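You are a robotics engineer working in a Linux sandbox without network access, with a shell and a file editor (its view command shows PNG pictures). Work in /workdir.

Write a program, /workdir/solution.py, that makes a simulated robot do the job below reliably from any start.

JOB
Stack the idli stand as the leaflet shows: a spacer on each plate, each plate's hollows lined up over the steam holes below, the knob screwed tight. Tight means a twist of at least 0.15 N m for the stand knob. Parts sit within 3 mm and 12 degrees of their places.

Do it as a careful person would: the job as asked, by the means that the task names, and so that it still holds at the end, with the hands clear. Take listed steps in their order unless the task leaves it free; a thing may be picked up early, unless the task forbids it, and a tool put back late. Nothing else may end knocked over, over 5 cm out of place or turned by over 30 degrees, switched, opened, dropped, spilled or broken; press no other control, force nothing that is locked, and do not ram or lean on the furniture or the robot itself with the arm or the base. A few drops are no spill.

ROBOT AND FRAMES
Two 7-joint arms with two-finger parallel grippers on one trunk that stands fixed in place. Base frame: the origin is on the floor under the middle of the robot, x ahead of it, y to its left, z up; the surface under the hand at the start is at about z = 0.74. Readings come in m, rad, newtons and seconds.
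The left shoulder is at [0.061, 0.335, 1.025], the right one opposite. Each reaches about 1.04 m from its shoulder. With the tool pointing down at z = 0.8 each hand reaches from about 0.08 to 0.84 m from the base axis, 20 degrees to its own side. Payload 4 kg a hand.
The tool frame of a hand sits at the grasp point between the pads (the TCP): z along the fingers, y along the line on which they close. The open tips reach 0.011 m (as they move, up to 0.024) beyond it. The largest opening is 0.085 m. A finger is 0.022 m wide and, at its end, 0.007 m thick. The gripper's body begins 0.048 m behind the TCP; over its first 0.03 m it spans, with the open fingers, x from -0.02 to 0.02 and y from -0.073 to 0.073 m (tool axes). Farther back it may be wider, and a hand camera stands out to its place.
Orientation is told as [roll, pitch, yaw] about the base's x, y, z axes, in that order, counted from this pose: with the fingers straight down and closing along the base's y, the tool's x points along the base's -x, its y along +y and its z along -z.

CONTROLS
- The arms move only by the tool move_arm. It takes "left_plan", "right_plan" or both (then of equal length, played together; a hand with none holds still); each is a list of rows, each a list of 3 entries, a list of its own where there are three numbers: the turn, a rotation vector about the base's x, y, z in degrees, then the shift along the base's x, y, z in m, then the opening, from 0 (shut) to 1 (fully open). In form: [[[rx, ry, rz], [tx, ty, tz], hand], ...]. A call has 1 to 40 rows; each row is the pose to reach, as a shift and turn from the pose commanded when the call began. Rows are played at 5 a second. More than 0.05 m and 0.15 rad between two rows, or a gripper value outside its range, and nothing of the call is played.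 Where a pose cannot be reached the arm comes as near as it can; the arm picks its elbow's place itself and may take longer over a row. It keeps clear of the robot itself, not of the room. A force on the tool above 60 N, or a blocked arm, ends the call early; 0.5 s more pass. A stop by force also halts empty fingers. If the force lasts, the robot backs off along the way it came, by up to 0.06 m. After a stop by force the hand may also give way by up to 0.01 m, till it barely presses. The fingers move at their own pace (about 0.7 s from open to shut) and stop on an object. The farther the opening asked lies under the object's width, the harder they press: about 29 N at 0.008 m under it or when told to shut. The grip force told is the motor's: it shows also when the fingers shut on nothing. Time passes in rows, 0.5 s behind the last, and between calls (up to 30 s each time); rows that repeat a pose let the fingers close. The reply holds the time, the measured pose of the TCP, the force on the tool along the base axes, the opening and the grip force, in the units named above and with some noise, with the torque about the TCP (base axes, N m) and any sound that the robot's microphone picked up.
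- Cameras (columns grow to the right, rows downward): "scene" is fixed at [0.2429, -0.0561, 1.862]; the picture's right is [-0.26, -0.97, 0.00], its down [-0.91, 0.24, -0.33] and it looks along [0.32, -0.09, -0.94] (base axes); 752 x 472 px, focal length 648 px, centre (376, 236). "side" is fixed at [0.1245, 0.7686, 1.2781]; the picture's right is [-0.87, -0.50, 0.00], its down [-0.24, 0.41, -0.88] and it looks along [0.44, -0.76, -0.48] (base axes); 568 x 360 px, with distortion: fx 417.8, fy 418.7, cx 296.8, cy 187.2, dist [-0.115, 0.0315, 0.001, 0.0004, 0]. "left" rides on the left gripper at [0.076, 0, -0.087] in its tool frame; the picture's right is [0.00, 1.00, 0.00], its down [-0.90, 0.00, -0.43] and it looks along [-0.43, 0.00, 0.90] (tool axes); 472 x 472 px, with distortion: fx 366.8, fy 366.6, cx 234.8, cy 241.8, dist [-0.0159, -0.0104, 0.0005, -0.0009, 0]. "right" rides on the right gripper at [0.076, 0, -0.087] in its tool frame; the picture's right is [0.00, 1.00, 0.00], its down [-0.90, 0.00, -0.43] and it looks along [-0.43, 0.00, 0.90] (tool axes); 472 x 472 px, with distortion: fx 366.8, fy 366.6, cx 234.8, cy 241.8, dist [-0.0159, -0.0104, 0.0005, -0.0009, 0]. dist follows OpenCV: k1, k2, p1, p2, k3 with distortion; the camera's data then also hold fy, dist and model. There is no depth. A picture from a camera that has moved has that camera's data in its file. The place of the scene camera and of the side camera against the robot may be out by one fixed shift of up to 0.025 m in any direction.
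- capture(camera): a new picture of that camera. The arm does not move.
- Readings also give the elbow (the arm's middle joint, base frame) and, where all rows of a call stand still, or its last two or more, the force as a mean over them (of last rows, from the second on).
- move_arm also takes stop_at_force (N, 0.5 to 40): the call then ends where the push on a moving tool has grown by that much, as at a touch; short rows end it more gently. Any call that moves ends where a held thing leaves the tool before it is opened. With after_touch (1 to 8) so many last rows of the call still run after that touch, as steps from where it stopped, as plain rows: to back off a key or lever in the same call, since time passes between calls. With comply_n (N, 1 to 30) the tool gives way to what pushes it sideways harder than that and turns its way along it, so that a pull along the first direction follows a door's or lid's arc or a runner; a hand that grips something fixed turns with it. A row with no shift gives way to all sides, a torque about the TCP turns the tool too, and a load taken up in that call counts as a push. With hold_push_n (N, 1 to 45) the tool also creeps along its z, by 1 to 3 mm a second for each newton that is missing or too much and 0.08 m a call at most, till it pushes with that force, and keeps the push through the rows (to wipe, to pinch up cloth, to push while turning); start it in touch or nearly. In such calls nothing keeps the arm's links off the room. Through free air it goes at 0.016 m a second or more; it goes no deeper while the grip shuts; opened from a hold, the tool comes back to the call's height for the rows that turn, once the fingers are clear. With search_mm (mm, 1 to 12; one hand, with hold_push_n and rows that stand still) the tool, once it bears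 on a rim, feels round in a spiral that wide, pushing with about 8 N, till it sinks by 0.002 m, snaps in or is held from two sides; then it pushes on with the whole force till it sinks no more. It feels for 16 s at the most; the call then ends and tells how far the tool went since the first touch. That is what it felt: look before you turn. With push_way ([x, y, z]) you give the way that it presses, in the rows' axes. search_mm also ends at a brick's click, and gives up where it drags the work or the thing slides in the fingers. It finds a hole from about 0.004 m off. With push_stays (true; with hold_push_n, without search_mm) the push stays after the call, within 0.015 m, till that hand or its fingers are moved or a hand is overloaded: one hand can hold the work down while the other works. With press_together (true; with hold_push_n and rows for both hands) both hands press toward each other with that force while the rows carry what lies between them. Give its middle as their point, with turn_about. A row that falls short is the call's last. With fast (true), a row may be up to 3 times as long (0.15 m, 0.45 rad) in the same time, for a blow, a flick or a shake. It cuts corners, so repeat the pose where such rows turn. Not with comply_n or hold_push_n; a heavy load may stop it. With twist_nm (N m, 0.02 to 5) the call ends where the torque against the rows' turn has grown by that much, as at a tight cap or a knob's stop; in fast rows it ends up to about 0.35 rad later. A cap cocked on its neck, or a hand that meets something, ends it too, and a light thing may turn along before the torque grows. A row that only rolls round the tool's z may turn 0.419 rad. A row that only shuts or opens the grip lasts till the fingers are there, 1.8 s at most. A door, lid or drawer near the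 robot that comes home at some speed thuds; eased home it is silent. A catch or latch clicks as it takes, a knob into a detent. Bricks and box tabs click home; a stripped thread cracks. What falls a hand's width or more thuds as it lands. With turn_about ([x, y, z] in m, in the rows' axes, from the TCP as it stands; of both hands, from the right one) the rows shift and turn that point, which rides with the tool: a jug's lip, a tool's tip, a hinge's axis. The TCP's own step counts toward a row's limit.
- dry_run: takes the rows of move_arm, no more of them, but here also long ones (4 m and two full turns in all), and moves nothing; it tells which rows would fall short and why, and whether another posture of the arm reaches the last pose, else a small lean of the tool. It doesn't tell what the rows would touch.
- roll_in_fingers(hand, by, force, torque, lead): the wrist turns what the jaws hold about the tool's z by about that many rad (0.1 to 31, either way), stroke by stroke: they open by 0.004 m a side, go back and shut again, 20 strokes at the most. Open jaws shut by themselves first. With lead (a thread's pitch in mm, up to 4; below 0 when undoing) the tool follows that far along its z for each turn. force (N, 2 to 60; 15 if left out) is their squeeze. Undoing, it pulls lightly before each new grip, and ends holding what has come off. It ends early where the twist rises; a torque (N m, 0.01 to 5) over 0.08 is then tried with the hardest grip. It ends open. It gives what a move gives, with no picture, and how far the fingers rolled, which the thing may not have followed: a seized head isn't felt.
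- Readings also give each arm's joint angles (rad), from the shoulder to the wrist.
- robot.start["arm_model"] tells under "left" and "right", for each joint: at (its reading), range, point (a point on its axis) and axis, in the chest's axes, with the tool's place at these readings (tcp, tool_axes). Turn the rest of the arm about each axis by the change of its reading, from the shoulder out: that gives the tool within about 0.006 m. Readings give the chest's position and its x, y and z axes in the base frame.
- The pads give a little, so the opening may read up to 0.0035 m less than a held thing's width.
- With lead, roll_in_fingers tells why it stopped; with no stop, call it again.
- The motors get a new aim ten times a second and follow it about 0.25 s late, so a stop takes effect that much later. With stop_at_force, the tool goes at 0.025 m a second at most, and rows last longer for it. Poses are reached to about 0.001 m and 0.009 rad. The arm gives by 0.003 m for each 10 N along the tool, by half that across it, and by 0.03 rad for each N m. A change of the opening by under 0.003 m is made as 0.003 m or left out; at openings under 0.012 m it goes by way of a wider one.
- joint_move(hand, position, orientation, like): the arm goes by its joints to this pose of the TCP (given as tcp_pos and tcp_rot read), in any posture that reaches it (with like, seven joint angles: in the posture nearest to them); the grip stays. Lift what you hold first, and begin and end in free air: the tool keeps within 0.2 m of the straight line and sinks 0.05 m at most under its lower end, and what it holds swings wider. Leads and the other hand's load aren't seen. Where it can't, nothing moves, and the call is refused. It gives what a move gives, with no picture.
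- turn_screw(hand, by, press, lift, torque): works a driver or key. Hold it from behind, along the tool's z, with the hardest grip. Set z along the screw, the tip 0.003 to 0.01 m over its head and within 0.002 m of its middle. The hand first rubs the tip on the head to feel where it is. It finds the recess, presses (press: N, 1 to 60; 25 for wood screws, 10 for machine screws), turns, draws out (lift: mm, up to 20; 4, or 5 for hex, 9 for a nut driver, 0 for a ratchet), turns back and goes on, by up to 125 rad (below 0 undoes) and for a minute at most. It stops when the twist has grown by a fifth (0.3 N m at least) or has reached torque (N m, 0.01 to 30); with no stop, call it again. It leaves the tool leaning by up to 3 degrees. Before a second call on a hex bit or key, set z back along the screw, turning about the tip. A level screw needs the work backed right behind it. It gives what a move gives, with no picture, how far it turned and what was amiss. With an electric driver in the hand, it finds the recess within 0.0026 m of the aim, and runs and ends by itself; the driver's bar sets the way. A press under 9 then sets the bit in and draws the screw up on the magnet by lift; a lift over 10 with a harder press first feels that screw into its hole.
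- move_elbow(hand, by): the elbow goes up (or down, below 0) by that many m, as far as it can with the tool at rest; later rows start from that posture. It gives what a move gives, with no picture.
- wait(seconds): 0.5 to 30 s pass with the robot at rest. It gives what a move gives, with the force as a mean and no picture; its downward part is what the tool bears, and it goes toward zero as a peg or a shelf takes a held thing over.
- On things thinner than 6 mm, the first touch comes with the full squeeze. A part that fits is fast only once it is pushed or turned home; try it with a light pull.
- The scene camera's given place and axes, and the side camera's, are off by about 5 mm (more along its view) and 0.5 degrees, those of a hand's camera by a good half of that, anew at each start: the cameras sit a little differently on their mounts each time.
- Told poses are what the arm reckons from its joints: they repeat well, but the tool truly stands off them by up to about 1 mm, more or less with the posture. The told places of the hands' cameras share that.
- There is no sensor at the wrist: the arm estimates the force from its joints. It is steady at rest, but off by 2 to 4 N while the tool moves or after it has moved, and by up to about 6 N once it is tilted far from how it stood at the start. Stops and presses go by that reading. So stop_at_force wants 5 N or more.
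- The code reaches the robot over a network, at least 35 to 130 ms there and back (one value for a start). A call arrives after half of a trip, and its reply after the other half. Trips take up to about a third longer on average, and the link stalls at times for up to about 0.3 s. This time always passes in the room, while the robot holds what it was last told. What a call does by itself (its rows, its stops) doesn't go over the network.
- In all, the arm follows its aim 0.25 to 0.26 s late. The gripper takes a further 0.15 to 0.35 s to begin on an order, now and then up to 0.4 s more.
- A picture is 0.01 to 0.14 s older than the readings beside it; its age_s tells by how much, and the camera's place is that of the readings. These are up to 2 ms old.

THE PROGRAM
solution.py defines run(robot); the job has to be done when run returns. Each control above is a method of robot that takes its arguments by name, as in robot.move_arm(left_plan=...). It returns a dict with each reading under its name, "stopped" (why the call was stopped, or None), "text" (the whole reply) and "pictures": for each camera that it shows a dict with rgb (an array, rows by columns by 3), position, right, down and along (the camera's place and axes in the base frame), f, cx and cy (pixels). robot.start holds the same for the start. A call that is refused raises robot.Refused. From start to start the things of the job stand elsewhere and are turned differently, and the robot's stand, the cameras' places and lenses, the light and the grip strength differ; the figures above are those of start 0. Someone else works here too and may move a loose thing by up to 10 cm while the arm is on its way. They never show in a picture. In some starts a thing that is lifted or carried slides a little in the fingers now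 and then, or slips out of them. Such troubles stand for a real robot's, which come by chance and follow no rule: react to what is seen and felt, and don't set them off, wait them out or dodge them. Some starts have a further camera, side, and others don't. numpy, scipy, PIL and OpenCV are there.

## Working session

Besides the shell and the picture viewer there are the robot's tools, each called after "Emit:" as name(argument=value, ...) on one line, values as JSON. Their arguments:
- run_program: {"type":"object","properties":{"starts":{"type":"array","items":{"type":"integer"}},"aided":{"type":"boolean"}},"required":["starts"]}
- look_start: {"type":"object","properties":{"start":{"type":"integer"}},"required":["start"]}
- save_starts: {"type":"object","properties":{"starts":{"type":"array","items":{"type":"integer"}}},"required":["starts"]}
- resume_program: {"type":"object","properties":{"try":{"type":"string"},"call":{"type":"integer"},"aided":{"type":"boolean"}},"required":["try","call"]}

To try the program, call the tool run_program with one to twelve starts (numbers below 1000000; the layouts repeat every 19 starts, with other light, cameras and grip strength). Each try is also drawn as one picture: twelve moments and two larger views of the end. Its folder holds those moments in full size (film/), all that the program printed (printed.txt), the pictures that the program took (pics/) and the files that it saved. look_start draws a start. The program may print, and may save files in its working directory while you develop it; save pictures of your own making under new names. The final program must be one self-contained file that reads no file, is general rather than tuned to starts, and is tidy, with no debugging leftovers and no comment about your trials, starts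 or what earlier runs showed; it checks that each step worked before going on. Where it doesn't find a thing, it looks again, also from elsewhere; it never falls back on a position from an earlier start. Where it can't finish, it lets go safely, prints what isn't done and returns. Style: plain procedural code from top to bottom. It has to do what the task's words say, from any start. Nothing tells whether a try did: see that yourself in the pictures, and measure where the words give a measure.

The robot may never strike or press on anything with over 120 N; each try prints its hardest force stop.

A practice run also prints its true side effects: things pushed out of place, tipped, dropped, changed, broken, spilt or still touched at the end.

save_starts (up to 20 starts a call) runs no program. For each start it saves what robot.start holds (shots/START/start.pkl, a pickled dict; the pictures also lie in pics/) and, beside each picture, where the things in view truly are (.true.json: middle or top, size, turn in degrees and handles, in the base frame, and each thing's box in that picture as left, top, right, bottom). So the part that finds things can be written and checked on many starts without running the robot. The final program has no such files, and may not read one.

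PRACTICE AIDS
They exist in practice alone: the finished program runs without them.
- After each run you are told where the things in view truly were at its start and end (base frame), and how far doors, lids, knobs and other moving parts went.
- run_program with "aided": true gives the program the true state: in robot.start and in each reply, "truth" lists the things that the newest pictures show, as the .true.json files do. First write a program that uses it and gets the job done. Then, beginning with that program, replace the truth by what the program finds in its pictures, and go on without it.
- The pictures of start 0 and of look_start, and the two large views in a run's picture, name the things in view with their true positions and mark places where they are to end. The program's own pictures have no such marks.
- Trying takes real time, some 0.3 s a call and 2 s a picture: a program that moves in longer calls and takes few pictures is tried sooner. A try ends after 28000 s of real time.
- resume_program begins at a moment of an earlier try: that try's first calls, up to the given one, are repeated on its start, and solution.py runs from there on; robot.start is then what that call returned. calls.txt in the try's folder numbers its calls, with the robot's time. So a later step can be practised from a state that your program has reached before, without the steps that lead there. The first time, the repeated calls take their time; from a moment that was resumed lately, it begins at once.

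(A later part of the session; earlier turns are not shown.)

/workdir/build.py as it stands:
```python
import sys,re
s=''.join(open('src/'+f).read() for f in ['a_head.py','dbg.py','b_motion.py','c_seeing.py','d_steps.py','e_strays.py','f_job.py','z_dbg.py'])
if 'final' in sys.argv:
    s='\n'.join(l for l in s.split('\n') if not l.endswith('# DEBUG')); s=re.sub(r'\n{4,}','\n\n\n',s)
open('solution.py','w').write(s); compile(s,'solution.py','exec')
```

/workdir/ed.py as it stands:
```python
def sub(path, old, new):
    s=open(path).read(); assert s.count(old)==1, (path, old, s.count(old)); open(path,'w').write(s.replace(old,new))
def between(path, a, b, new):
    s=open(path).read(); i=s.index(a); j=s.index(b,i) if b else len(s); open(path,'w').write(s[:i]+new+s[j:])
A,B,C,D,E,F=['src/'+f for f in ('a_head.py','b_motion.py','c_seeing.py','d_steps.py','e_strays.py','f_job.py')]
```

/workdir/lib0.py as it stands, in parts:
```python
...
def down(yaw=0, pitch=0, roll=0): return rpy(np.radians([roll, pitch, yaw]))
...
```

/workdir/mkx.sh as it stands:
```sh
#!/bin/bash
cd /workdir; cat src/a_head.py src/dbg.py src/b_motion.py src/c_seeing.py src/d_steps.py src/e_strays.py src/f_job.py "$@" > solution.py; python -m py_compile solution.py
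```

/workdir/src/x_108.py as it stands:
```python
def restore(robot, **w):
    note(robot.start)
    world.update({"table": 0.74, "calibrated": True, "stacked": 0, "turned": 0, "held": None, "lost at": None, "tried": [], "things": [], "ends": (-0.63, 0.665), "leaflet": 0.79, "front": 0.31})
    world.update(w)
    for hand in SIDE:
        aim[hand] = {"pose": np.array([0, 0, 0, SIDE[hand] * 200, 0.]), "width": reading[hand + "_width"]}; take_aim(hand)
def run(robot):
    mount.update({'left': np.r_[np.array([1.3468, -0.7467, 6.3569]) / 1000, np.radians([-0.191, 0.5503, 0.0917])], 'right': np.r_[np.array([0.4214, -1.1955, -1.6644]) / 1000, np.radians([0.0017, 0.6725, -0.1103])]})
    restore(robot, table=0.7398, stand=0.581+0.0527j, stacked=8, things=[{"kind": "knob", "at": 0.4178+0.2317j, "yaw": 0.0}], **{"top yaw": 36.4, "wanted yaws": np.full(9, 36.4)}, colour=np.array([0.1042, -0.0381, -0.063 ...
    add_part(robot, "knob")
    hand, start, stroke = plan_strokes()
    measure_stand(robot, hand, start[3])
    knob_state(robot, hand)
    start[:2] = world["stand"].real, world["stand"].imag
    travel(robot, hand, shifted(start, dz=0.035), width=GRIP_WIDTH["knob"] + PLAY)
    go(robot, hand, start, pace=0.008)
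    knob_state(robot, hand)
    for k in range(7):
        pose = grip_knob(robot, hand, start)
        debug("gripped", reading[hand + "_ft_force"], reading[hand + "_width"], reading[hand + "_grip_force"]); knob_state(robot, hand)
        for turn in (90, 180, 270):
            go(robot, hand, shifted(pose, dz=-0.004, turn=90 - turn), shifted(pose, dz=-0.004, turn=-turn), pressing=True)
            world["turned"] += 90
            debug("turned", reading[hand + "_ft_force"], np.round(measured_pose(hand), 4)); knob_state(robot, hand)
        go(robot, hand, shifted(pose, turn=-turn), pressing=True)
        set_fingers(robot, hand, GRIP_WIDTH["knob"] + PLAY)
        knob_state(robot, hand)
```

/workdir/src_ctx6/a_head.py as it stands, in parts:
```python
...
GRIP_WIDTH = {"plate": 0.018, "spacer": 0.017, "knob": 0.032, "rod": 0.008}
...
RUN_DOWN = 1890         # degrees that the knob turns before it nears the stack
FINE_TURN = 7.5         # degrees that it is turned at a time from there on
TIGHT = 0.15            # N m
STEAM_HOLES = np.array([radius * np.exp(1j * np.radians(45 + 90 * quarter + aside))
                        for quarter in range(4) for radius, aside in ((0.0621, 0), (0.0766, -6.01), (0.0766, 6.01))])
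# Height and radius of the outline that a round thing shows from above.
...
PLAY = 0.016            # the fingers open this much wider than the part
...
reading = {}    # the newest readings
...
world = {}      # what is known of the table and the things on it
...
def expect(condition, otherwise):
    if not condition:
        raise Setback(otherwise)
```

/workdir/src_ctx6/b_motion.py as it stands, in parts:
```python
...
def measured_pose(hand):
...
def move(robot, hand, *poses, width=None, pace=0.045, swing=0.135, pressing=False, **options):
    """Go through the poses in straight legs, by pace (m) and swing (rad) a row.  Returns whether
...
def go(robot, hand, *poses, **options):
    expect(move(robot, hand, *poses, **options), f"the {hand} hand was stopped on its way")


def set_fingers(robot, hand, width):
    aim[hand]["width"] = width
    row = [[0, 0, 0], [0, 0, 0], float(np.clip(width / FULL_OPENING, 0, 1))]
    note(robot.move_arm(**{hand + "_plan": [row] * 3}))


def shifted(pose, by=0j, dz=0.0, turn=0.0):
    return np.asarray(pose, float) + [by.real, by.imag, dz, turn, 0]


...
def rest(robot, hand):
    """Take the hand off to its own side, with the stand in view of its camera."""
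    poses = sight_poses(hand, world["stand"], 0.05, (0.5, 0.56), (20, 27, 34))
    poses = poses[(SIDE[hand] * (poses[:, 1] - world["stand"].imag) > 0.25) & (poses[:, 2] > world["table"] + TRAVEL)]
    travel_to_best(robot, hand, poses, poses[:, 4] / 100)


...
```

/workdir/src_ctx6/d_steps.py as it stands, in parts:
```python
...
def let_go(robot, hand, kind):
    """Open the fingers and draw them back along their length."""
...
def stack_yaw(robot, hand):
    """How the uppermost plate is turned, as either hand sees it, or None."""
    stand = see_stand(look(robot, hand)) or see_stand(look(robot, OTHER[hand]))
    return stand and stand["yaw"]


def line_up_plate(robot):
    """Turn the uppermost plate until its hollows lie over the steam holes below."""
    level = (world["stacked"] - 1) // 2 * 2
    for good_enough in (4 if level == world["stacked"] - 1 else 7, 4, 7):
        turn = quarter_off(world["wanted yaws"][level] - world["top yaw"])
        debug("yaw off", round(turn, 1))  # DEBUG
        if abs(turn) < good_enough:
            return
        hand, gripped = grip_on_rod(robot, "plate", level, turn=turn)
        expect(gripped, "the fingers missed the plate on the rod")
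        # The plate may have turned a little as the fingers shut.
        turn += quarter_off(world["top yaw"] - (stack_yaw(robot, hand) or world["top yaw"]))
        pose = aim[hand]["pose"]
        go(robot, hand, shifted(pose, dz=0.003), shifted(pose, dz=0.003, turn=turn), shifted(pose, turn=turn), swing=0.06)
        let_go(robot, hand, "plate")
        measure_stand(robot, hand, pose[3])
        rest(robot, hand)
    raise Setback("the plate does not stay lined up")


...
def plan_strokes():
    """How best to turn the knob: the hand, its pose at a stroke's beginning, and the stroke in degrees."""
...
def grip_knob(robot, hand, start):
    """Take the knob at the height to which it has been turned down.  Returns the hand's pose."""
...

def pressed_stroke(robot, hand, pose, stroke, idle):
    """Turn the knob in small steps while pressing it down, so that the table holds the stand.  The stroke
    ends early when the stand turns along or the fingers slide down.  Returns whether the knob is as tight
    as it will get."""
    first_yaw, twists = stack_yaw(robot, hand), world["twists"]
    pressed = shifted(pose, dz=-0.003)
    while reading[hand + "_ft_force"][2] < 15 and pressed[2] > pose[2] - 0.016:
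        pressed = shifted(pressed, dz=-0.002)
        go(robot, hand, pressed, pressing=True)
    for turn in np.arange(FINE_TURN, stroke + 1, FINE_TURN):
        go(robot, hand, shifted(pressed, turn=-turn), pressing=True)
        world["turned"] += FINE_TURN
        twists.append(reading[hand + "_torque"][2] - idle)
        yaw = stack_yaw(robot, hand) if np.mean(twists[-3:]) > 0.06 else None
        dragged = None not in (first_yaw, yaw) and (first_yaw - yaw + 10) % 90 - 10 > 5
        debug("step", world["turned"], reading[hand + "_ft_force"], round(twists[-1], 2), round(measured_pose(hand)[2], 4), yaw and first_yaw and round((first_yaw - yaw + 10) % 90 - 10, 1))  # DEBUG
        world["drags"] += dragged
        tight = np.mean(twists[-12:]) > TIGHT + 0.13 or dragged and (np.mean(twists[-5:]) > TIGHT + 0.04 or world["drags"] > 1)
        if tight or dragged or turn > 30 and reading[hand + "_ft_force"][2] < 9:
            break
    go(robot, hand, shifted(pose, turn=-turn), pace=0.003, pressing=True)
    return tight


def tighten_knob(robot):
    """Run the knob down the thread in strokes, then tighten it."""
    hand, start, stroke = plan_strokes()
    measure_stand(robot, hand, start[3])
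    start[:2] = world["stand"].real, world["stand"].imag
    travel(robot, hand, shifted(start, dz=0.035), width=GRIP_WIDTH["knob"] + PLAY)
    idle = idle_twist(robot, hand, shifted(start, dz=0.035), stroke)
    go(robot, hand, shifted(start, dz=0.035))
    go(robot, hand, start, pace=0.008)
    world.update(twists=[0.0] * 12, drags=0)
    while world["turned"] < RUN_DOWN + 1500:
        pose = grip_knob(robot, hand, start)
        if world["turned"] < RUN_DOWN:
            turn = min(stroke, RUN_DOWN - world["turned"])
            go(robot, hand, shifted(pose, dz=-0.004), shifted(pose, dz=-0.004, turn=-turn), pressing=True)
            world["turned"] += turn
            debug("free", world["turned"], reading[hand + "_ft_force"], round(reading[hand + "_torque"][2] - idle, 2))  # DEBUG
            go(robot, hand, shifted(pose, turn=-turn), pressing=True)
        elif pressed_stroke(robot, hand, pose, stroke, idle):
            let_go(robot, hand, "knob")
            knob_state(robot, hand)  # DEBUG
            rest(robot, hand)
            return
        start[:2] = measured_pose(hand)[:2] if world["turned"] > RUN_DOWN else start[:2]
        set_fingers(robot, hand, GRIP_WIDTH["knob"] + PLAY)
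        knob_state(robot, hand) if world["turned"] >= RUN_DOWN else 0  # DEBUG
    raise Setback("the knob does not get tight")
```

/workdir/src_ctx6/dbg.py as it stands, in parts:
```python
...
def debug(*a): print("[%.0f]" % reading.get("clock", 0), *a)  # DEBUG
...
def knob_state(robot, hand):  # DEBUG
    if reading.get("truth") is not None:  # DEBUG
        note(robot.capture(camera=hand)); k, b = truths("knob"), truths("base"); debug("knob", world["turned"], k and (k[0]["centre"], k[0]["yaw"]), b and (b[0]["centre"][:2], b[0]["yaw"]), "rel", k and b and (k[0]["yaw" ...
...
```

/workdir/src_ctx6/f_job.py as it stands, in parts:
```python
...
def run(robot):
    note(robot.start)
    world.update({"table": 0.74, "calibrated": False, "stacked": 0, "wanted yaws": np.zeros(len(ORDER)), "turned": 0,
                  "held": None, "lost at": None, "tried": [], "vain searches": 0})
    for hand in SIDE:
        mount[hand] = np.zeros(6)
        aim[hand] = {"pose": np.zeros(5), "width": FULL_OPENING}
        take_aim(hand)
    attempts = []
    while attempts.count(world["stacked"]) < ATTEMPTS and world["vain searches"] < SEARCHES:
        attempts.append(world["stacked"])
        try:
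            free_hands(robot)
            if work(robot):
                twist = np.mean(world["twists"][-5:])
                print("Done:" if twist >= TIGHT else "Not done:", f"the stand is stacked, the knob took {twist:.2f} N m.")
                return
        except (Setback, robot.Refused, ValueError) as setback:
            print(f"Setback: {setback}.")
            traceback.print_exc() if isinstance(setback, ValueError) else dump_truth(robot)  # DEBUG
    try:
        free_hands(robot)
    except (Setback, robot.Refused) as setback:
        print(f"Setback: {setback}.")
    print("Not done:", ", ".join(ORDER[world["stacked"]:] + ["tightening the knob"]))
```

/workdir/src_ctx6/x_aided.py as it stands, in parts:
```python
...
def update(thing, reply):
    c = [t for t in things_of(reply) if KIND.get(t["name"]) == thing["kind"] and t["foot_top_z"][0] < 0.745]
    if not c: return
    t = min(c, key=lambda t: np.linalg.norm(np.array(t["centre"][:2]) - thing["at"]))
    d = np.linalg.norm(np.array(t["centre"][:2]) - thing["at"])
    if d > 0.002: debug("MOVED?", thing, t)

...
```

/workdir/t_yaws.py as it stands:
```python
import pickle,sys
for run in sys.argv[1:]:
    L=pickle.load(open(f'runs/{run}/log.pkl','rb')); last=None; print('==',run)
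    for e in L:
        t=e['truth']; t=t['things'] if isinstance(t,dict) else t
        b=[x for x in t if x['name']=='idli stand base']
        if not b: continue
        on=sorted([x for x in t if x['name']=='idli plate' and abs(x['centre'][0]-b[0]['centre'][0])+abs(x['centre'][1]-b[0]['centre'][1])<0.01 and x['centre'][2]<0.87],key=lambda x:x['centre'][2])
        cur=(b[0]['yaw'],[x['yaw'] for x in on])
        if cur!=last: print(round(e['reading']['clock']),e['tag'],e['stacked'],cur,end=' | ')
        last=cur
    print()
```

```bash
cd /workdir && head -50 runs/029_start108/printed.txt | sed 's/array//g; s/  */ /g' | cut -c1-170; python t_yaws.py 026_start9{5,6,7,8,9} 026_start10{0,1,2,3,4} 027_start1{05,06,07,09,10,11,12,13} | grep -v "^==" | awk -F'|' '{print $1 "|" $(NF-1)}' | cut -c1-200;  for r in runs/026_* runs/027_*; do echo "$r $(grep '\] knob 1890' $r/printed.txt | sed 's/array//g; s/  */ /g' | cut -c1-120) $(grep -c 'peck' $r/printed.txt)"; done
```

```text
[493] yaw off 0.0
[493] plan knob 0.8 ('left', ([ 0.4178, 0.2317, 0.7488, 210. , 15. ]), ([ 0.581 , 0.0527, 0.9118, 240. , 15. ]))
[496] stand (0.5823+0.0538j) 35.9 11 (0.3-0.2j)
[500] see knob ((0.2+1j), 0.0)
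[502] see knob ((-0.4+0.8j), 0.0)
[507] picked knob -0.0 0.0317 33.7 ((-0.2-0.1j), 7.0, 'tilt', 0, 'yaw', 318)
[507] low leg [0.008, -0.064, -0.124] [ -0.126 0.137 -0.16 -23.077 0. ]
[509] watch (-0.1-0.1j) True
[516] move fell short left [ 0.582 0.054 0.904 240. 15. ] [-0.0004 0.0001 0.0085] []
[516] peck 0j 4.6 ((-0.1+0.1j), 6.8, 'tilt', 0, 'yaw', 318)
[522] strokes ('left', ([ 0.5823, 0.0538, 0.9118, 255. , 0. ]), 270) 1.0001980182970793
[525] stand (0.5821+0.0543j) 35.9 9 (0.1+0.3j)
[525] knob 0 ([0.582, 0.054, 0.919], -162.0) ([0.582, 0.054], 87.0) rel 111.0 [75.0, 120.0, 167.0, -54.0]
[529] knob 0 ([0.582, 0.054, 0.919], -162.0) ([0.582, 0.054], 87.0) rel 111.0 [75.0, 120.0, 167.0, -54.0]
[532] gripped [-0.9, 2.5, -0.7] 0.0317 34.1
[532] knob 0 ([0.582, 0.054, 0.919], -162.0) ([0.582, 0.054], 87.0) rel 111.0 [75.0, 120.0, 167.0, -54.0]
[535] turned [-1.9, 3.0, 4.7] [ 0.5824 0.0537 0.9116 165.1837 0. ]
[535] knob 90 ([0.582, 0.054, 0.918], 108.0) ([0.582, 0.054], 87.0) rel 21.0 [75.0, 120.0, 167.0, -54.0]
[539] turned [-3.2, 1.9, 4.1] [ 0.5821 0.0535 0.9114 75.1147 -0.1146]
[539] knob 180 ([0.582, 0.054, 0.918], 18.0) ([0.582, 0.054], 87.0) rel 291.0 [75.0, 120.0, 167.0, -54.0]
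[542] turned [-2.9, 2.9, 5.4] [ 0.5819 0.0539 0.9111 -14.8969 -0. ]
[542] knob 270 ([0.582, 0.054, 0.918], -72.0) ([0.582, 0.054], 87.0) rel 201.0 [75.0, 120.0, 167.0, -54.0]
[545] knob 270 ([0.582, 0.054, 0.918], -72.0) ([0.582, 0.054], 87.0) rel 201.0 [75.0, 120.0, 167.0, -54.0]
[555] gripped [-0.6, 0.0, -1.4] 0.0317 34.5
[555] knob 270 ([0.582, 0.054, 0.918], -72.0) ([0.582, 0.054], 87.0) rel 201.0 [75.0, 120.0, 167.0, -54.0]
[559] turned [-0.2, 2.2, 4.2] [ 0.5825 0.0537 0.9108 165.3561 -0.2292]
[559] knob 360 ([0.582, 0.054, 0.918], -161.0) ([0.582, 0.054], 87.0) rel 112.0 [75.0, 120.0, 167.0, -54.0]
[562] turned [-0.9, 2.0, 3.3] [ 0.5824 0.0538 0.9107 75.1155 -0.2292]
[562] knob 450 ([0.582, 0.054, 0.917], 108.0) ([0.582, 0.054], 87.0) rel 21.0 [75.0, 120.0, 167.0, -54.0]
[566] turned [-0.3, 3.3, 2.9] [ 0.5823 0.054 0.9104 -15.011 -0.1146]
[566] knob 540 ([0.582, 0.054, 0.917], 18.0) ([0.582, 0.054], 87.0) rel 291.0 [75.0, 120.0, 167.0, -54.0]
[569] knob 540 ([0.582, 0.054, 0.917], 18.0) ([0.582, 0.054], 87.0) rel 291.0 [75.0, 120.0, 167.0, -54.0]
[579] gripped [0.7, -1.6, 0.2] 0.0317 34.7
[579] knob 540 ([0.582, 0.054, 0.917], 18.0) ([0.582, 0.054], 87.0) rel 291.0 [75.0, 120.0, 167.0, -54.0]
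[583] turned [-0.5, 1.4, 7.2] [ 0.5829 0.0537 0.9105 165.1837 -0.5157]
[583] knob 630 ([0.582, 0.054, 0.917], -72.0) ([0.582, 0.054], 87.0) rel 201.0 [75.0, 120.0, 167.0, -54.0]
[586] turned [0.1, 0.1, 4.4] [ 0.5824 0.0534 0.9102 75.2302 -0.2865]
[586] knob 720 ([0.582, 0.054, 0.916], -161.0) ([0.582, 0.054], 87.0) rel 112.0 [75.0, 120.0, 167.0, -54.0]
[590] turned [-2.9, 2.4, 4.7] [ 0.582 0.054 0.9098 -15.0686 -0.0573]
[590] knob 810 ([0.583, 0.054, 0.916], 108.0) ([0.582, 0.054], 87.0) rel 21.0 [75.0, 120.0, 167.0, -55.0]
[592] knob 810 ([0.583, 0.054, 0.916], 108.0) ([0.583, 0.054], 87.0) rel 21.0 [75.0, 120.0, 167.0, -55.0]
[603] gripped [0.3, -0.1, -0.7] 0.0317 34.8
[603] knob 810 ([0.583, 0.054, 0.916], 108.0) ([0.583, 0.054], 87.0) rel 21.0 [75.0, 120.0, 167.0, -55.0]
[607] turned [-1.5, 0.3, 4.1] [ 0.5834 0.0535 0.909 165.127 -0.2865]
[607] knob 900 ([0.583, 0.054, 0.916], 18.0) ([0.583, 0.054], 87.0) rel 291.0 [75.0, 120.0, 167.0, -55.0]
[610] turned [-1.0, -0.3, 4.9] [ 0.5824 0.0532 0.9087 74.8863 -0.1719]
[610] knob 990 ([0.583, 0.054, 0.915], -72.0) ([0.583, 0.054], 87.0) rel 201.0 [75.0, 119.0, 167.0, -55.0]
[613] turned [-0.3, 2.5, 4.4] [ 0.582 0.0538 0.9084 -15.0118 0.1146]
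[613] knob 1080 ([0.583, 0.054, 0.915], -162.0) ([0.583, 0.054], 87.0) rel 111.0 [75.0, 119.0, 167.0, -55.0]
[616] knob 1080 ([0.583, 0.054, 0.915], -162.0) ([0.583, 0.054], 87.0) rel 111.0 [75.0, 119.0, 167.0, -55.0]
33 scan 0 (95.0, []) | 837 stack_yaw 9 (84.0, [84.0, 38.0, 83.0, -52.0]) 
33 scan 0 (8.0, []) | 772 stack_yaw 9 (-6.0, [77.0, -148.0, 77.0, 121.0]) 
32 scan 0 (91.0, []) | 737 stack_yaw 9 (76.0, [76.0, 31.0, 75.0, 120.0]) 
32 scan 0 (91.0, []) | 713 stack_yaw 9 (84.0, [81.0, 34.0, 169.0, 34.0]) 
33 scan 0 (86.0, []) | 733 stack_yaw 9 (77.0, [109.0, 63.0, 108.0, 152.0]) 
32 scan 0 (86.0, []) | 787 stack_yaw 9 (80.0, [95.0, 51.0, -174.0, 50.0]) 
32 scan 0 (-180.0, []) | 734 stack_yaw 9 (167.0, [51.0, 96.0, 48.0, 3.0]) 
33 scan 0 (95.0, []) | 757 stack_yaw 9 (80.0, [79.0, 33.0, 77.0, -61.0]) 
33 scan 0 (90.0, []) | 715 stack_yaw 9 (68.0, [42.0, 87.0, 41.0, 85.0]) 
32 scan 0 (90.0, []) | 741 stack_yaw 9 (74.0, [73.0, 29.0, 73.0, -152.0]) 
32 scan 0 (18.0, []) | 803 stack_yaw 9 (10.0, [-71.0, 64.0, 109.0, -117.0]) 
32 scan 0 (93.0, []) | 784 stack_yaw 9 (82.0, [54.0, 99.0, 54.0, 99.0]) 
32 scan 0 (-1.0, []) | 998 stack_yaw 9 (-8.0, [69.0, 114.0, 156.0, 20.0]) 
32 scan 0 (90.0, []) | 730 stack_yaw 9 (84.0, [96.0, 51.0, 95.0, 140.0]) 
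33 scan 0 (95.0, []) | 865 stack_yaw 9 (83.0, [55.0, 101.0, 56.0, 101.0]) 
32 scan 0 (180.0, []) | 998 stack_yaw 9 (173.0, [88.0, 38.0, 81.0, 125.0]) 
25 scan 0 (104.0, []) | 762 stack_yaw 9 (101.0, [93.0, 47.0, 2.0, -43.0]) 
32 scan 0 (89.0, []) | 850 stack_yaw 9 (70.0, [76.0, 120.0, 74.0, -148.0]) 
runs/026_start100 [720] knob 1890 ([0.647, -0.043, 0.912], -151.0) ([0.647, -0.043], 85.0) rel 124.0 [100.0, 57.0, -168.0, 57.0] 17
runs/026_start101 [667] knob 1890 ([0.471, 0.007, 0.912], 37.0) ([0.471, 0.007], -180.0) rel 217.0 [64.0, 109.0, 62.0, 17.0] 11
runs/026_start102 [689] knob 1890 ([0.582, 0.059, 0.912], -23.0) ([0.582, 0.059], 94.0) rel 243.0 [93.0, 48.0, 92.0, -46.0] 12
runs/026_start103 [649] knob 1890 ([0.511, -0.003, 0.912], -127.0) ([0.511, -0.003], 84.0) rel 149.0 [58.0, 104.0, 58.0, 103.0] 9
runs/026_start104 [671] knob 1890 ([0.664, 0.051, 0.912], 91.0) ([0.664, 0.051], 89.0) rel 2.0 [88.0, 44.0, 88.0, -137.0] 9
runs/026_start95 [748] knob 1890 ([0.681, -0.046, 0.912], -88.0) ([0.681, -0.046], 93.0) rel 179.0 [92.0, 47.0, 92.0, -42.0] 9
runs/026_start96 [701] knob 1890 ([0.641, -0.056, 0.912], -79.0) ([0.641, -0.056], 7.0) rel 274.0 [90.0, -135.0, 90.0, 135.0] 11
runs/026_start97 [663] knob 1890 ([0.664, -0.086, 0.912], 103.0) ([0.664, -0.086], 90.0) rel 13.0 [91.0, 46.0, 90.0, 135.0] 9
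runs/026_start98 [647] knob 1890 ([0.496, -0.041, 0.912], 106.0) ([0.496, -0.041], 90.0) rel 16.0 [88.0, 41.0, 176.0, 41.0] 9
runs/026_start99 [664] knob 1890 ([0.554, -0.046, 0.912], -131.0) ([0.554, -0.046], 86.0) rel 143.0 [117.0, 72.0, 117.0, 161.0] 9
runs/027_start105 [711] knob 1890 ([0.475, -0.01, 0.912], -106.0) ([0.475, -0.01], 17.0) rel 237.0 [-63.0, 72.0, 117.0, -107.0] 11
runs/027_start106 [694] knob 1890 ([0.606, 0.056, 0.912], -141.0) ([0.606, 0.056], 91.0) rel 128.0 [64.0, 109.0, 64.0, 109.0] 9
runs/027_start107 [819] knob 1890 ([0.716, -0.042, 0.912], 167.0) ([0.716, -0.042], -2.0) rel 169.0 [75.0, 121.0, 164.0, 28.0] 9
runs/027_start108 [734] knob 1890 ([0.582, 0.053, 0.912], 107.0) ([0.582, 0.053], 70.0) rel 37.0 [58.0, 102.0, 151.0, -71.0] 14
runs/027_start109 [645] knob 1890 ([0.561, -0.097, 0.912], -138.0) ([0.561, -0.097], 89.0) rel 133.0 [101.0, 56.0, 101.0, 147.0] 9
runs/027_start110 [772] knob 1890 ([0.584, -0.034, 0.912], 6.0) ([0.584, -0.034], 88.0) rel 278.0 [60.0, 106.0, 62.0, 107.0] 9
runs/027_start111 [905] knob 1890 ([0.445, 0.006, 0.912], -131.0) ([0.445, 0.006], 179.0) rel 50.0 [94.0, 45.0, 88.0, 133.0] 19
runs/027_start112 [672] knob 1890 ([0.546, 0.039, 0.912], 125.0) ([0.546, 0.039], 104.0) rel 21.0 [95.0, 50.0, 6.0, -39.0] 9
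runs/027_start113 [688] knob 1890 ([0.569, -0.098, 0.912], 112.0) ([0.569, -0.098], 87.0) rel 25.0 [93.0, 139.0, 94.0, -128.0] 11
```

```bash
cd /workdir && python - <<'E'
from ed import *
sub(D, '(4 if level == world["stacked"] - 1 else 7, 4, 7)', '(2.5 if level == world["stacked"] - 1 else 6, 4, 6)')
E
sed -n '/\] step /p' runs/027_start113/printed.txt | sed 's/array//g; s/  */ /g' | cut -c1-120 | tail -45; grep "\] knob " runs/027_start113/printed.txt | cut -c1-200; sed -n '/\] step /p' runs/026_start103/printed.txt | sed 's/array//g; s/  */ /g' | cut -c1-120 | tail -16; grep "\] knob " runs/026_start103/printed.txt | cut -c1-200; tail -3 runs/029_start108/calls.txt
```

```text
[728] step 2047.5 [-2.5, -2.3, 15.1] 0.14 0.9046 None
[729] step 2055.0 [-3.0, -1.7, 15.3] 0.01 0.9046 0.2
[730] step 2062.5 [-2.5, -2.4, 15.1] -0.06 0.9045 None
[731] step 2070.0 [-3.2, -2.1, 15.9] -0.06 0.9045 None
[732] step 2077.5 [-2.4, -2.4, 16.9] 0.02 0.9045 None
[734] step 2085.0 [-1.2, -2.8, 15.7] 0.03 0.9044 None
[735] step 2092.5 [-1.1, -1.1, 15.6] 0.04 0.9042 None
[736] step 2100.0 [-0.6, -1.5, 16.1] 0.02 0.9041 None
[737] step 2107.5 [0.6, 0.2, 15.8] -0.06 0.9041 None
[738] step 2115.0 [0.2, -0.5, 15.6] 0.03 0.9041 None
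[739] step 2122.5 [-0.6, -0.6, 15.2] -0.11 0.904 None
[740] step 2130.0 [0.7, -0.6, 12.5] 0.01 0.904 None
[742] step 2137.5 [-0.3, 0.3, 12.3] -0.01 0.904 None
[743] step 2145.0 [-0.7, 1.4, 13.7] 0.18 0.9039 1.1
[744] step 2152.5 [0.1, 3.3, 12.9] 0.03 0.9038 1.3
[745] step 2160.0 [-1.1, 2.4, 13.0] 0.07 0.9038 1.4
[767] step 2167.5 [-4.5, -3.6, 16.5] 0.1 0.9044 0.1
[768] step 2175.0 [-3.8, -3.5, 17.5] 0.1 0.9043 0.2
[769] step 2182.5 [-3.7, -3.2, 15.5] 0.22 0.9042 0.3
[770] step 2190.0 [-2.6, -3.3, 16.2] 0.18 0.9041 0.9
[772] step 2197.5 [-1.8, -2.2, 15.9] 0.07 0.904 1.2
[773] step 2205.0 [-2.5, 0.9, 13.0] 0.2 0.9026 1.4
[774] step 2212.5 [-1.5, -1.7, 12.0] 0.31 0.9013 1.6
[776] step 2220.0 [-0.1, 0.3, 8.1] 0.22 0.9009 3.1
[789] step 2227.5 [-0.7, -1.0, 14.8] 0.27 0.9039 0.0
[790] step 2235.0 [-0.9, -0.6, 12.1] 0.12 0.9019 0.2
[792] step 2242.5 [-0.5, -1.5, 9.5] 0.28 0.9011 0.3
[793] step 2250.0 [-0.8, -0.8, 9.6] 0.33 0.9006 0.5
[794] step 2257.5 [-0.2, 0.6, 10.3] 0.25 0.8995 0.6
[796] step 2265.0 [0.3, -0.5, 8.4] 0.26 0.8987 1.4
[809] step 2272.5 [-3.5, -3.5, 12.8] 0.22 0.9028 0.2
[810] step 2280.0 [-2.2, -1.4, 10.8] 0.19 0.9021 1.2
[812] step 2287.5 [-1.4, -0.5, 11.4] 0.24 0.9019 2.1
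[813] step 2295.0 [-0.6, -0.7, 9.4] 0.27 0.9008 2.6
[814] step 2302.5 [0.9, -1.2, 8.4] 0.26 0.9 2.8
[827] step 2310.0 [-2.5, -1.7, 16.7] 0.23 0.9038 0.1
[828] step 2317.5 [-2.6, -3.7, 13.3] 0.2 0.9021 0.2
[830] step 2325.0 [-1.1, -2.6, 12.7] 0.32 0.9013 0.7
[831] step 2332.5 [-0.9, -0.6, 12.1] 0.38 0.9003 3.4
[832] step 2340.0 [0.0, -0.4, 8.8] 0.25 0.8994 3.6
[845] step 2347.5 [-1.1, -1.4, 14.5] 0.22 0.9031 0.1
[846] step 2355.0 [-2.2, -2.9, 14.6] 0.22 0.9019 0.3
[848] step 2362.5 [-1.0, -2.0, 11.7] 0.16 0.9005 0.5
[849] step 2370.0 [0.1, -0.2, 9.3] 0.36 0.8999 2.1
[850] step 2377.5 [-0.4, 0.2, 7.8] 0.28 0.8996 6.3
[688] knob 1890 ([0.569, -0.098, 0.912], 112.0) ([0.569, -0.098], 87.0) rel 25.0 [93.0, 139.0, 94.0, -128.0]
[750] knob 2160.0 ([0.569, -0.099, 0.911], -159.0) ([0.569, -0.099], 87.0) rel 114.0 [93.0, 138.0, 92.0, -130.0]
[779] knob 2220.0 ([0.569, -0.097, 0.911], 158.0) ([0.569, -0.097], 84.0) rel 74.0 [90.0, 135.0, 89.0, -133.0]
[799] knob 2265.0 ([0.568, -0.098, 0.911], 153.0) ([0.568, -0.098], 82.0) rel 71.0 [88.0, 133.0, 87.0, -135.0]
[818] knob 2302.5 ([0.567, -0.098, 0.911], 142.0) ([0.567, -0.098], 79.0) rel 63.0 [85.0, 130.0, 84.0, -138.0]
[836] knob 2340.0 ([0.567, -0.097, 0.911], 137.0) ([0.567, -0.097], 76.0) rel 61.0 [82.0, 126.0, 80.0, -142.0]
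[855] knob 2377.5 ([0.566, -0.097, 0.911], 129.0) ([0.566, -0.097], 69.0) rel 60.0 [75.0, 120.0, 74.0, -149.0]
[675] step 2010 [-4.8, 3.0, 17.7] 0.07 0.9049 0.1
[677] step 2025 [-3.9, 3.3, 18.9] 0.15 0.9049 0.2
[678] step 2040 [-2.0, 3.6, 17.8] 0.07 0.9048 0.1
[680] step 2055 [-2.1, 3.2, 18.4] -0.04 0.9047 None
[681] step 2070 [-2.4, 3.2, 18.4] -0.02 0.9048 None
[682] step 2085 [-1.2, 3.1, 15.7] 0.08 0.9047 None
[684] step 2100 [-1.8, 3.1, 16.0] -0.05 0.9046 None
[685] step 2115 [-0.7, 2.8, 18.0] -0.11 0.9046 None
[686] step 2130 [-2.7, 3.2, 17.1] -0.1 0.9045 None
[688] step 2145 [-3.2, 2.3, 17.7] -0.02 0.9045 None
[689] step 2160 [-2.8, 3.2, 16.1] -0.04 0.9044 None
[709] step 2175 [-3.2, 3.4, 15.9] 0.07 0.9042 None
[710] step 2190 [-3.8, 3.3, 14.9] 0.24 0.9041 0.2
[712] step 2205 [-3.8, 3.9, 16.0] 0.37 0.9041 0.4
[713] step 2220 [-4.0, 2.4, 15.0] 0.33 0.9041 3.0
[715] step 2235 [-1.1, 0.7, 13.3] 0.32 0.9042 16.3
[649] knob 1890 ([0.511, -0.003, 0.912], -127.0) ([0.511, -0.003], 84.0) rel 149.0 [58.0, 104.0, 58.0, 103.0]
[693] knob 2160 ([0.511, -0.003, 0.911], -37.0) ([0.511, -0.003], 84.0) rel 239.0 [58.0, 103.0, 57.0, 102.0]
[720] knob 2235 ([0.511, -0.003, 0.911], -111.0) ([0.511, -0.003], 67.0) rel 182.0 [42.0, 86.0, 41.0, 85.0]
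383 685.6 s move_arm
384 687.1 s move_arm
385 687.2 s capture
```

```bash
cd /workdir && python - <<'E'
from ed import *
between(D, 'def pressed_stroke(', 'def tighten_knob(', '''def follow_stand(robot, hand):
    """Look how far the stand has turned along with the knob, in degrees and all told."""
    yaw = stack_yaw(robot, hand)
    if yaw is not None:
        world.update({"dragged": world["dragged"] + (world["top yaw"] - yaw + 15) % 90 - 15, "top yaw": yaw})
    return world["dragged"]


def pressed_stroke(robot, hand, pose, stroke, idle):
    """Turn the knob in small steps while pressing it down, so that the table holds the stand.  The stroke
    ends early when the stand turns along or the fingers slide down.  Returns whether the knob is as tight
    as it will get."""
    twists, drags = world["twists"], world["drags"]
    if not drags:
        drags.append(follow_stand(robot, hand))
    pressed = shifted(pose, dz=-0.003)
    while reading[hand + "_ft_force"][2] < 15 and pressed[2] > pose[2] - 0.016:
        pressed = shifted(pressed, dz=-0.002)
        go(robot, hand, pressed, pressing=True)
    for turn in np.arange(FINE_TURN, stroke + 1, FINE_TURN):
        go(robot, hand, shifted(pressed, turn=-turn), pressing=True)
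        world["turned"] += FINE_TURN
        twists.append(reading[hand + "_torque"][2] - idle)
        gave_way = np.mean(twists[-3:]) > 0.06 and follow_stand(robot, hand) > drags[-1] + 6
        debug("step", world["turned"], reading[hand + "_ft_force"], round(twists[-1], 2), round(measured_pose(hand)[2], 4), round(world["dragged"], 1))  # DEBUG
        if gave_way:
            drags.append(world["dragged"])
        tight = np.mean(twists[-12:]) > TIGHT + 0.13 or gave_way and (np.mean(twists[-5:]) > TIGHT + 0.04 or len(drags) > 3)
        if tight or gave_way or turn > 30 and reading[hand + "_ft_force"][2] < 9:
            break
    go(robot, hand, shifted(pose, turn=-turn), pace=0.003, pressing=True)
    return tight


def turn_stand_back(robot, hand, start, turn):
    """Lift the stand just off the table by its tight knob, and turn it back by that many degrees."""
    pose = grip_knob(robot, hand, shifted(start, turn=-turn))
    move(robot, hand, shifted(pose, dz=0.007), shifted(pose, dz=0.007, turn=turn), shifted(pose, turn=turn),
         pace=0.003, swing=0.04, pressing=True)
    world["dragged"] -= turn


''')
between(D, '    world.update(twists=[0.0] * 12, drags=0)', None, '''    world.update(twists=[0.0] * 12, drags=[])
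    tight = False
    while not tight:
        expect(world["turned"] < RUN_DOWN + 1500, "the knob does not get tight")
        pose = grip_knob(robot, hand, start)
        if world["turned"] < RUN_DOWN:
            turn = min(stroke, RUN_DOWN - world["turned"])
            go(robot, hand, shifted(pose, dz=-0.004), shifted(pose, dz=-0.004, turn=-turn), pressing=True)
            world["turned"] += turn
            debug("free", world["turned"], reading[hand + "_ft_force"], round(reading[hand + "_torque"][2] - idle, 2))  # DEBUG
            go(robot, hand, shifted(pose, turn=-turn), pressing=True)
        else:
            tight = pressed_stroke(robot, hand, pose, stroke, idle)
            start[:2] = measured_pose(hand)[:2]
        set_fingers(robot, hand, GRIP_WIDTH["knob"] + PLAY)
        knob_state(robot, hand) if world["turned"] >= RUN_DOWN else 0  # DEBUG
    if follow_stand(robot, hand) > STAND_TURN:
        turn_stand_back(robot, hand, start, min(world["dragged"], stroke))
    let_go(robot, hand, "knob")
    knob_state(robot, hand)  # DEBUG
    rest(robot, hand)
''')
sub(A, 'TIGHT = 0.15            # N m\n', 'TIGHT = 0.15            # N m\nSTAND_TURN = 20         # degrees that the stand may turn along with the knob before it is turned back\n')
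sub(F, '"held": None, "lost at": None, "tried": [], "vain searches": 0})', '"dragged": 0, "held": None, "lost at": None, "tried": [], "vain searches": 0})')
s=open('src/x_108.py').read()
s=s[:s.index('    hand, start, stroke = plan_strokes()')]+'''    tighten_knob(robot)
    print(np.mean(world["twists"][-5:]), world["drags"], world["dragged"])
STAND_TURN = -1
'''
s=s.replace('"turned": 0,','"turned": 0, "dragged": 15,')
open('src/x_108.py','w').write(s)
E
./mkx.sh src/x_108.py
```

```text
(no output)
```

Emit:
resume_program(try="027_start108", call=271, aided=true)

```text
start 108: the program ran to its end; ended at 824 s after 178 calls; force stops 0; side effects: none; picture: runs/030_start108/film.png
truly, at the start (base frame, m): idli stand base middle [0.581, 0.053, 0.824], turned 87.0 degrees; idli plate middle [0.605, 0.27, 0.754], turned 112.0 degrees; plate spacer middle [0.368, 0.045, 0.748], turned 40.0 degrees; idli plate middle [0.581, -0.161, 0.754], turned 77.0 degrees; plate spacer middle [0.429, 0.073, 0.748], turned -105.0 degrees; idli plate middle [0.447, 0.405, 0.754], turned 123.0 degrees; plate spacer middle [0.456, 0.011, 0.748], turned 177.0 degrees; idli plate middle [0.553, -0.419, 0.754], turned -26.0 degrees; plate spacer middle [0.401, -0.075, 0.748], turned -99.0 degrees; stand knob middle [0.418, 0.231, 0.755], turned 168.0 degrees
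truly, at the end (base frame, m): idli stand base middle [0.584, 0.051, 0.824], turned 105.0 degrees; idli plate middle [0.584, 0.052, 0.802], turned 136.0 degrees; idli plate middle [0.584, 0.052, 0.77], turned 92.0 degrees; idli plate middle [0.584, 0.052, 0.834], turned -177.0 degrees; plate spacer middle [0.584, 0.051, 0.888], turned -168.0 degrees; idli plate middle [0.584, 0.052, 0.866], turned -39.0 degrees; stand knob middle [0.584, 0.051, 0.911], turned 155.0 degrees; idli stand leaflet middle [0.893, -0.022, 0.873], turned -87.0 degrees
2.9, 3.1, 19.1] 0.0 0.9049 15.6
[742] step 1942.5 [-3.8, 3.7, 19.3] -0.11 0.9048 15.6
[744] step 1950.0 [-4.9, 1.3, 18.1] -0.06 0.9048 15.6
[745] step 1957.5 [-3.1, 4.1, 17.2] 0.0 0.9047 15.6
[746] step 1965.0 [-5.4, 1.9, 18.9] -0.01 0.9047 15.6
[747] step 1972.5 [-1.7, 1.2, 15.4] 0.09 0.9047 15.6
[748] step 1980.0 [-0.5, 2.5, 16.5] 0.04 0.9046 15.6
[749] step 1987.5 [-2.0, 1.2, 15.6] 0.04 0.9045 15.6
[750] step 1995.0 [-1.7, 1.5, 17.0] 0.02 0.9045 15.6
[752] step 2002.5 [-2.4, 1.2, 15.5] 0.03 0.9044 15.6
[753] step 2010.0 [-1.6, 1.3, 15.4] -0.1 0.9044 15.6
[754] step 2017.5 [-1.1, 2.8, 15.9] -0.16 0.9043 15.6
[755] step 2025.0 [-0.9, 2.8, 16.7] -0.03 0.9043 15.6
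[756] step 2032.5 [0.5, 1.8, 18.0] -0.04 0.9042 15.6
[757] step 2040.0 [0.6, 0.6, 16.5] -0.08 0.9042 15.6
[758] step 2047.5 [1.0, 1.5, 17.3] -0.04 0.9041 15.6
[760] step 2055.0 [0.8, 3.0, 16.4] -0.03 0.9041 15.6
[761] step 2062.5 [-0.5, 1.4, 15.3] -0.05 0.9041 15.6
[762] step 2070.0 [-1.4, 1.1, 16.6] -0.04 0.904 15.6
[763] step 2077.5 [-0.4, 0.7, 18.2] -0.01 0.904 15.6
[764] step 2085.0 [-1.3, 0.2, 17.1] -0.06 0.904 15.6
[765] step 2092.5 [-0.5, 0.4, 16.8] 0.04 0.9039 15.6
[767] step 2100.0 [-1.9, -0.5, 16.5] -0.04 0.9039 15.6
[768] step 2107.5 [-1.6, 1.3, 16.8] 0.0 0.9039 15.6
[769] step 2115.0 [-1.5, 1.6, 18.2] -0.06 0.9038 15.6
[770] step 2122.5 [-0.7, 1.6, 17.0] 0.01 0.9038 15.6
[771] step 2130.0 [-1.2, 0.7, 17.0] -0.04 0.9038 15.6
[772] step 2137.5 [-2.3, 3.5, 16.3] -0.04 0.9037 15.6
[774] step 2145.0 [0.3, 3.1, 17.4] -0.02 0.9037 15.6
[775] step 2152.5 [-1.9, 1.1, 17.7] 0.11 0.9036 15.6
[776] step 2160.0 [0.8, 0.9, 15.1] 0.04 0.9036 15.6
[779] knob 2160.0 ([0.582, 0.053, 0.911], -163.0) ([0.582, 0.053], 87.0) rel 110.0 [74.0, 118.0, 166.0, -56.0]
[795] step 2167.5 [-3.1, 3.6, 15.3] 0.16 0.9043 17.2
[796] step 2175.0 [-3.8, 4.7, 16.1] 0.13 0.9043 17.4
[798] step 2182.5 [-2.7, 3.5, 16.8] 0.05 0.9043 17.4
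[799] step 2190.0 [-4.5, 1.5, 17.1] 0.17 0.9042 17.6
[800] step 2197.5 [-3.2, 3.6, 15.0] 0.33 0.9042 17.7
[802] step 2205.0 [-2.4, 3.4, 14.9] 0.34 0.9043 18.0
[803] step 2212.5 [-2.3, 2.4, 14.6] 0.35 0.9042 18.6
[804] step 2220.0 [-1.8, 4.3, 14.4] 0.31 0.9041 20.2
[805] step 2227.5 [1.9, 2.0, 12.7] 0.3 0.9039 23.2
[809] knob 2227.5 ([0.583, 0.052, 0.911], 131.0) ([0.583, 0.052], 81.0) rel 50.0 [68.0, 112.0, 159.0, -63.0]
[821] knob 2227.5 ([0.584, 0.051, 0.911], 155.0) ([0.584, 0.051], 105.0) rel 50.0 [92.0, 136.0, -177.0, -39.0]
0.3302857142857143 [15.477131782614684, 23.219156837197062] 0.0
```

```bash
cd /workdir && python build.py final && wc -l solution.py && grep -n -i "debug\|truth\|pickle\|traceback\|open(" solution.py; awk 'length > 125 {print NR": "length}' solution.py; python -m pyflakes solution.py 2>&1 | head; python - <<'E'
import ast,re
s=open('solution.py').read()
t=ast.parse(s)
names=[n.name for n in t.body if isinstance(n,ast.FunctionDef)]+[x.id for n in t.body if isinstance(n,ast.Assign) for x in n.targets if isinstance(x,ast.Name)]
print([n for n in names if len(re.findall(r'\b'+n+r'\b',s))<2])
E
cp solution.py final_v1.py
```

```text
1383 solution.py
377: 128
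490: 131
500: 128
630: 128
674: 127
826: 133
1006: 148
python3.13: No module named pyflakes
['run']
```

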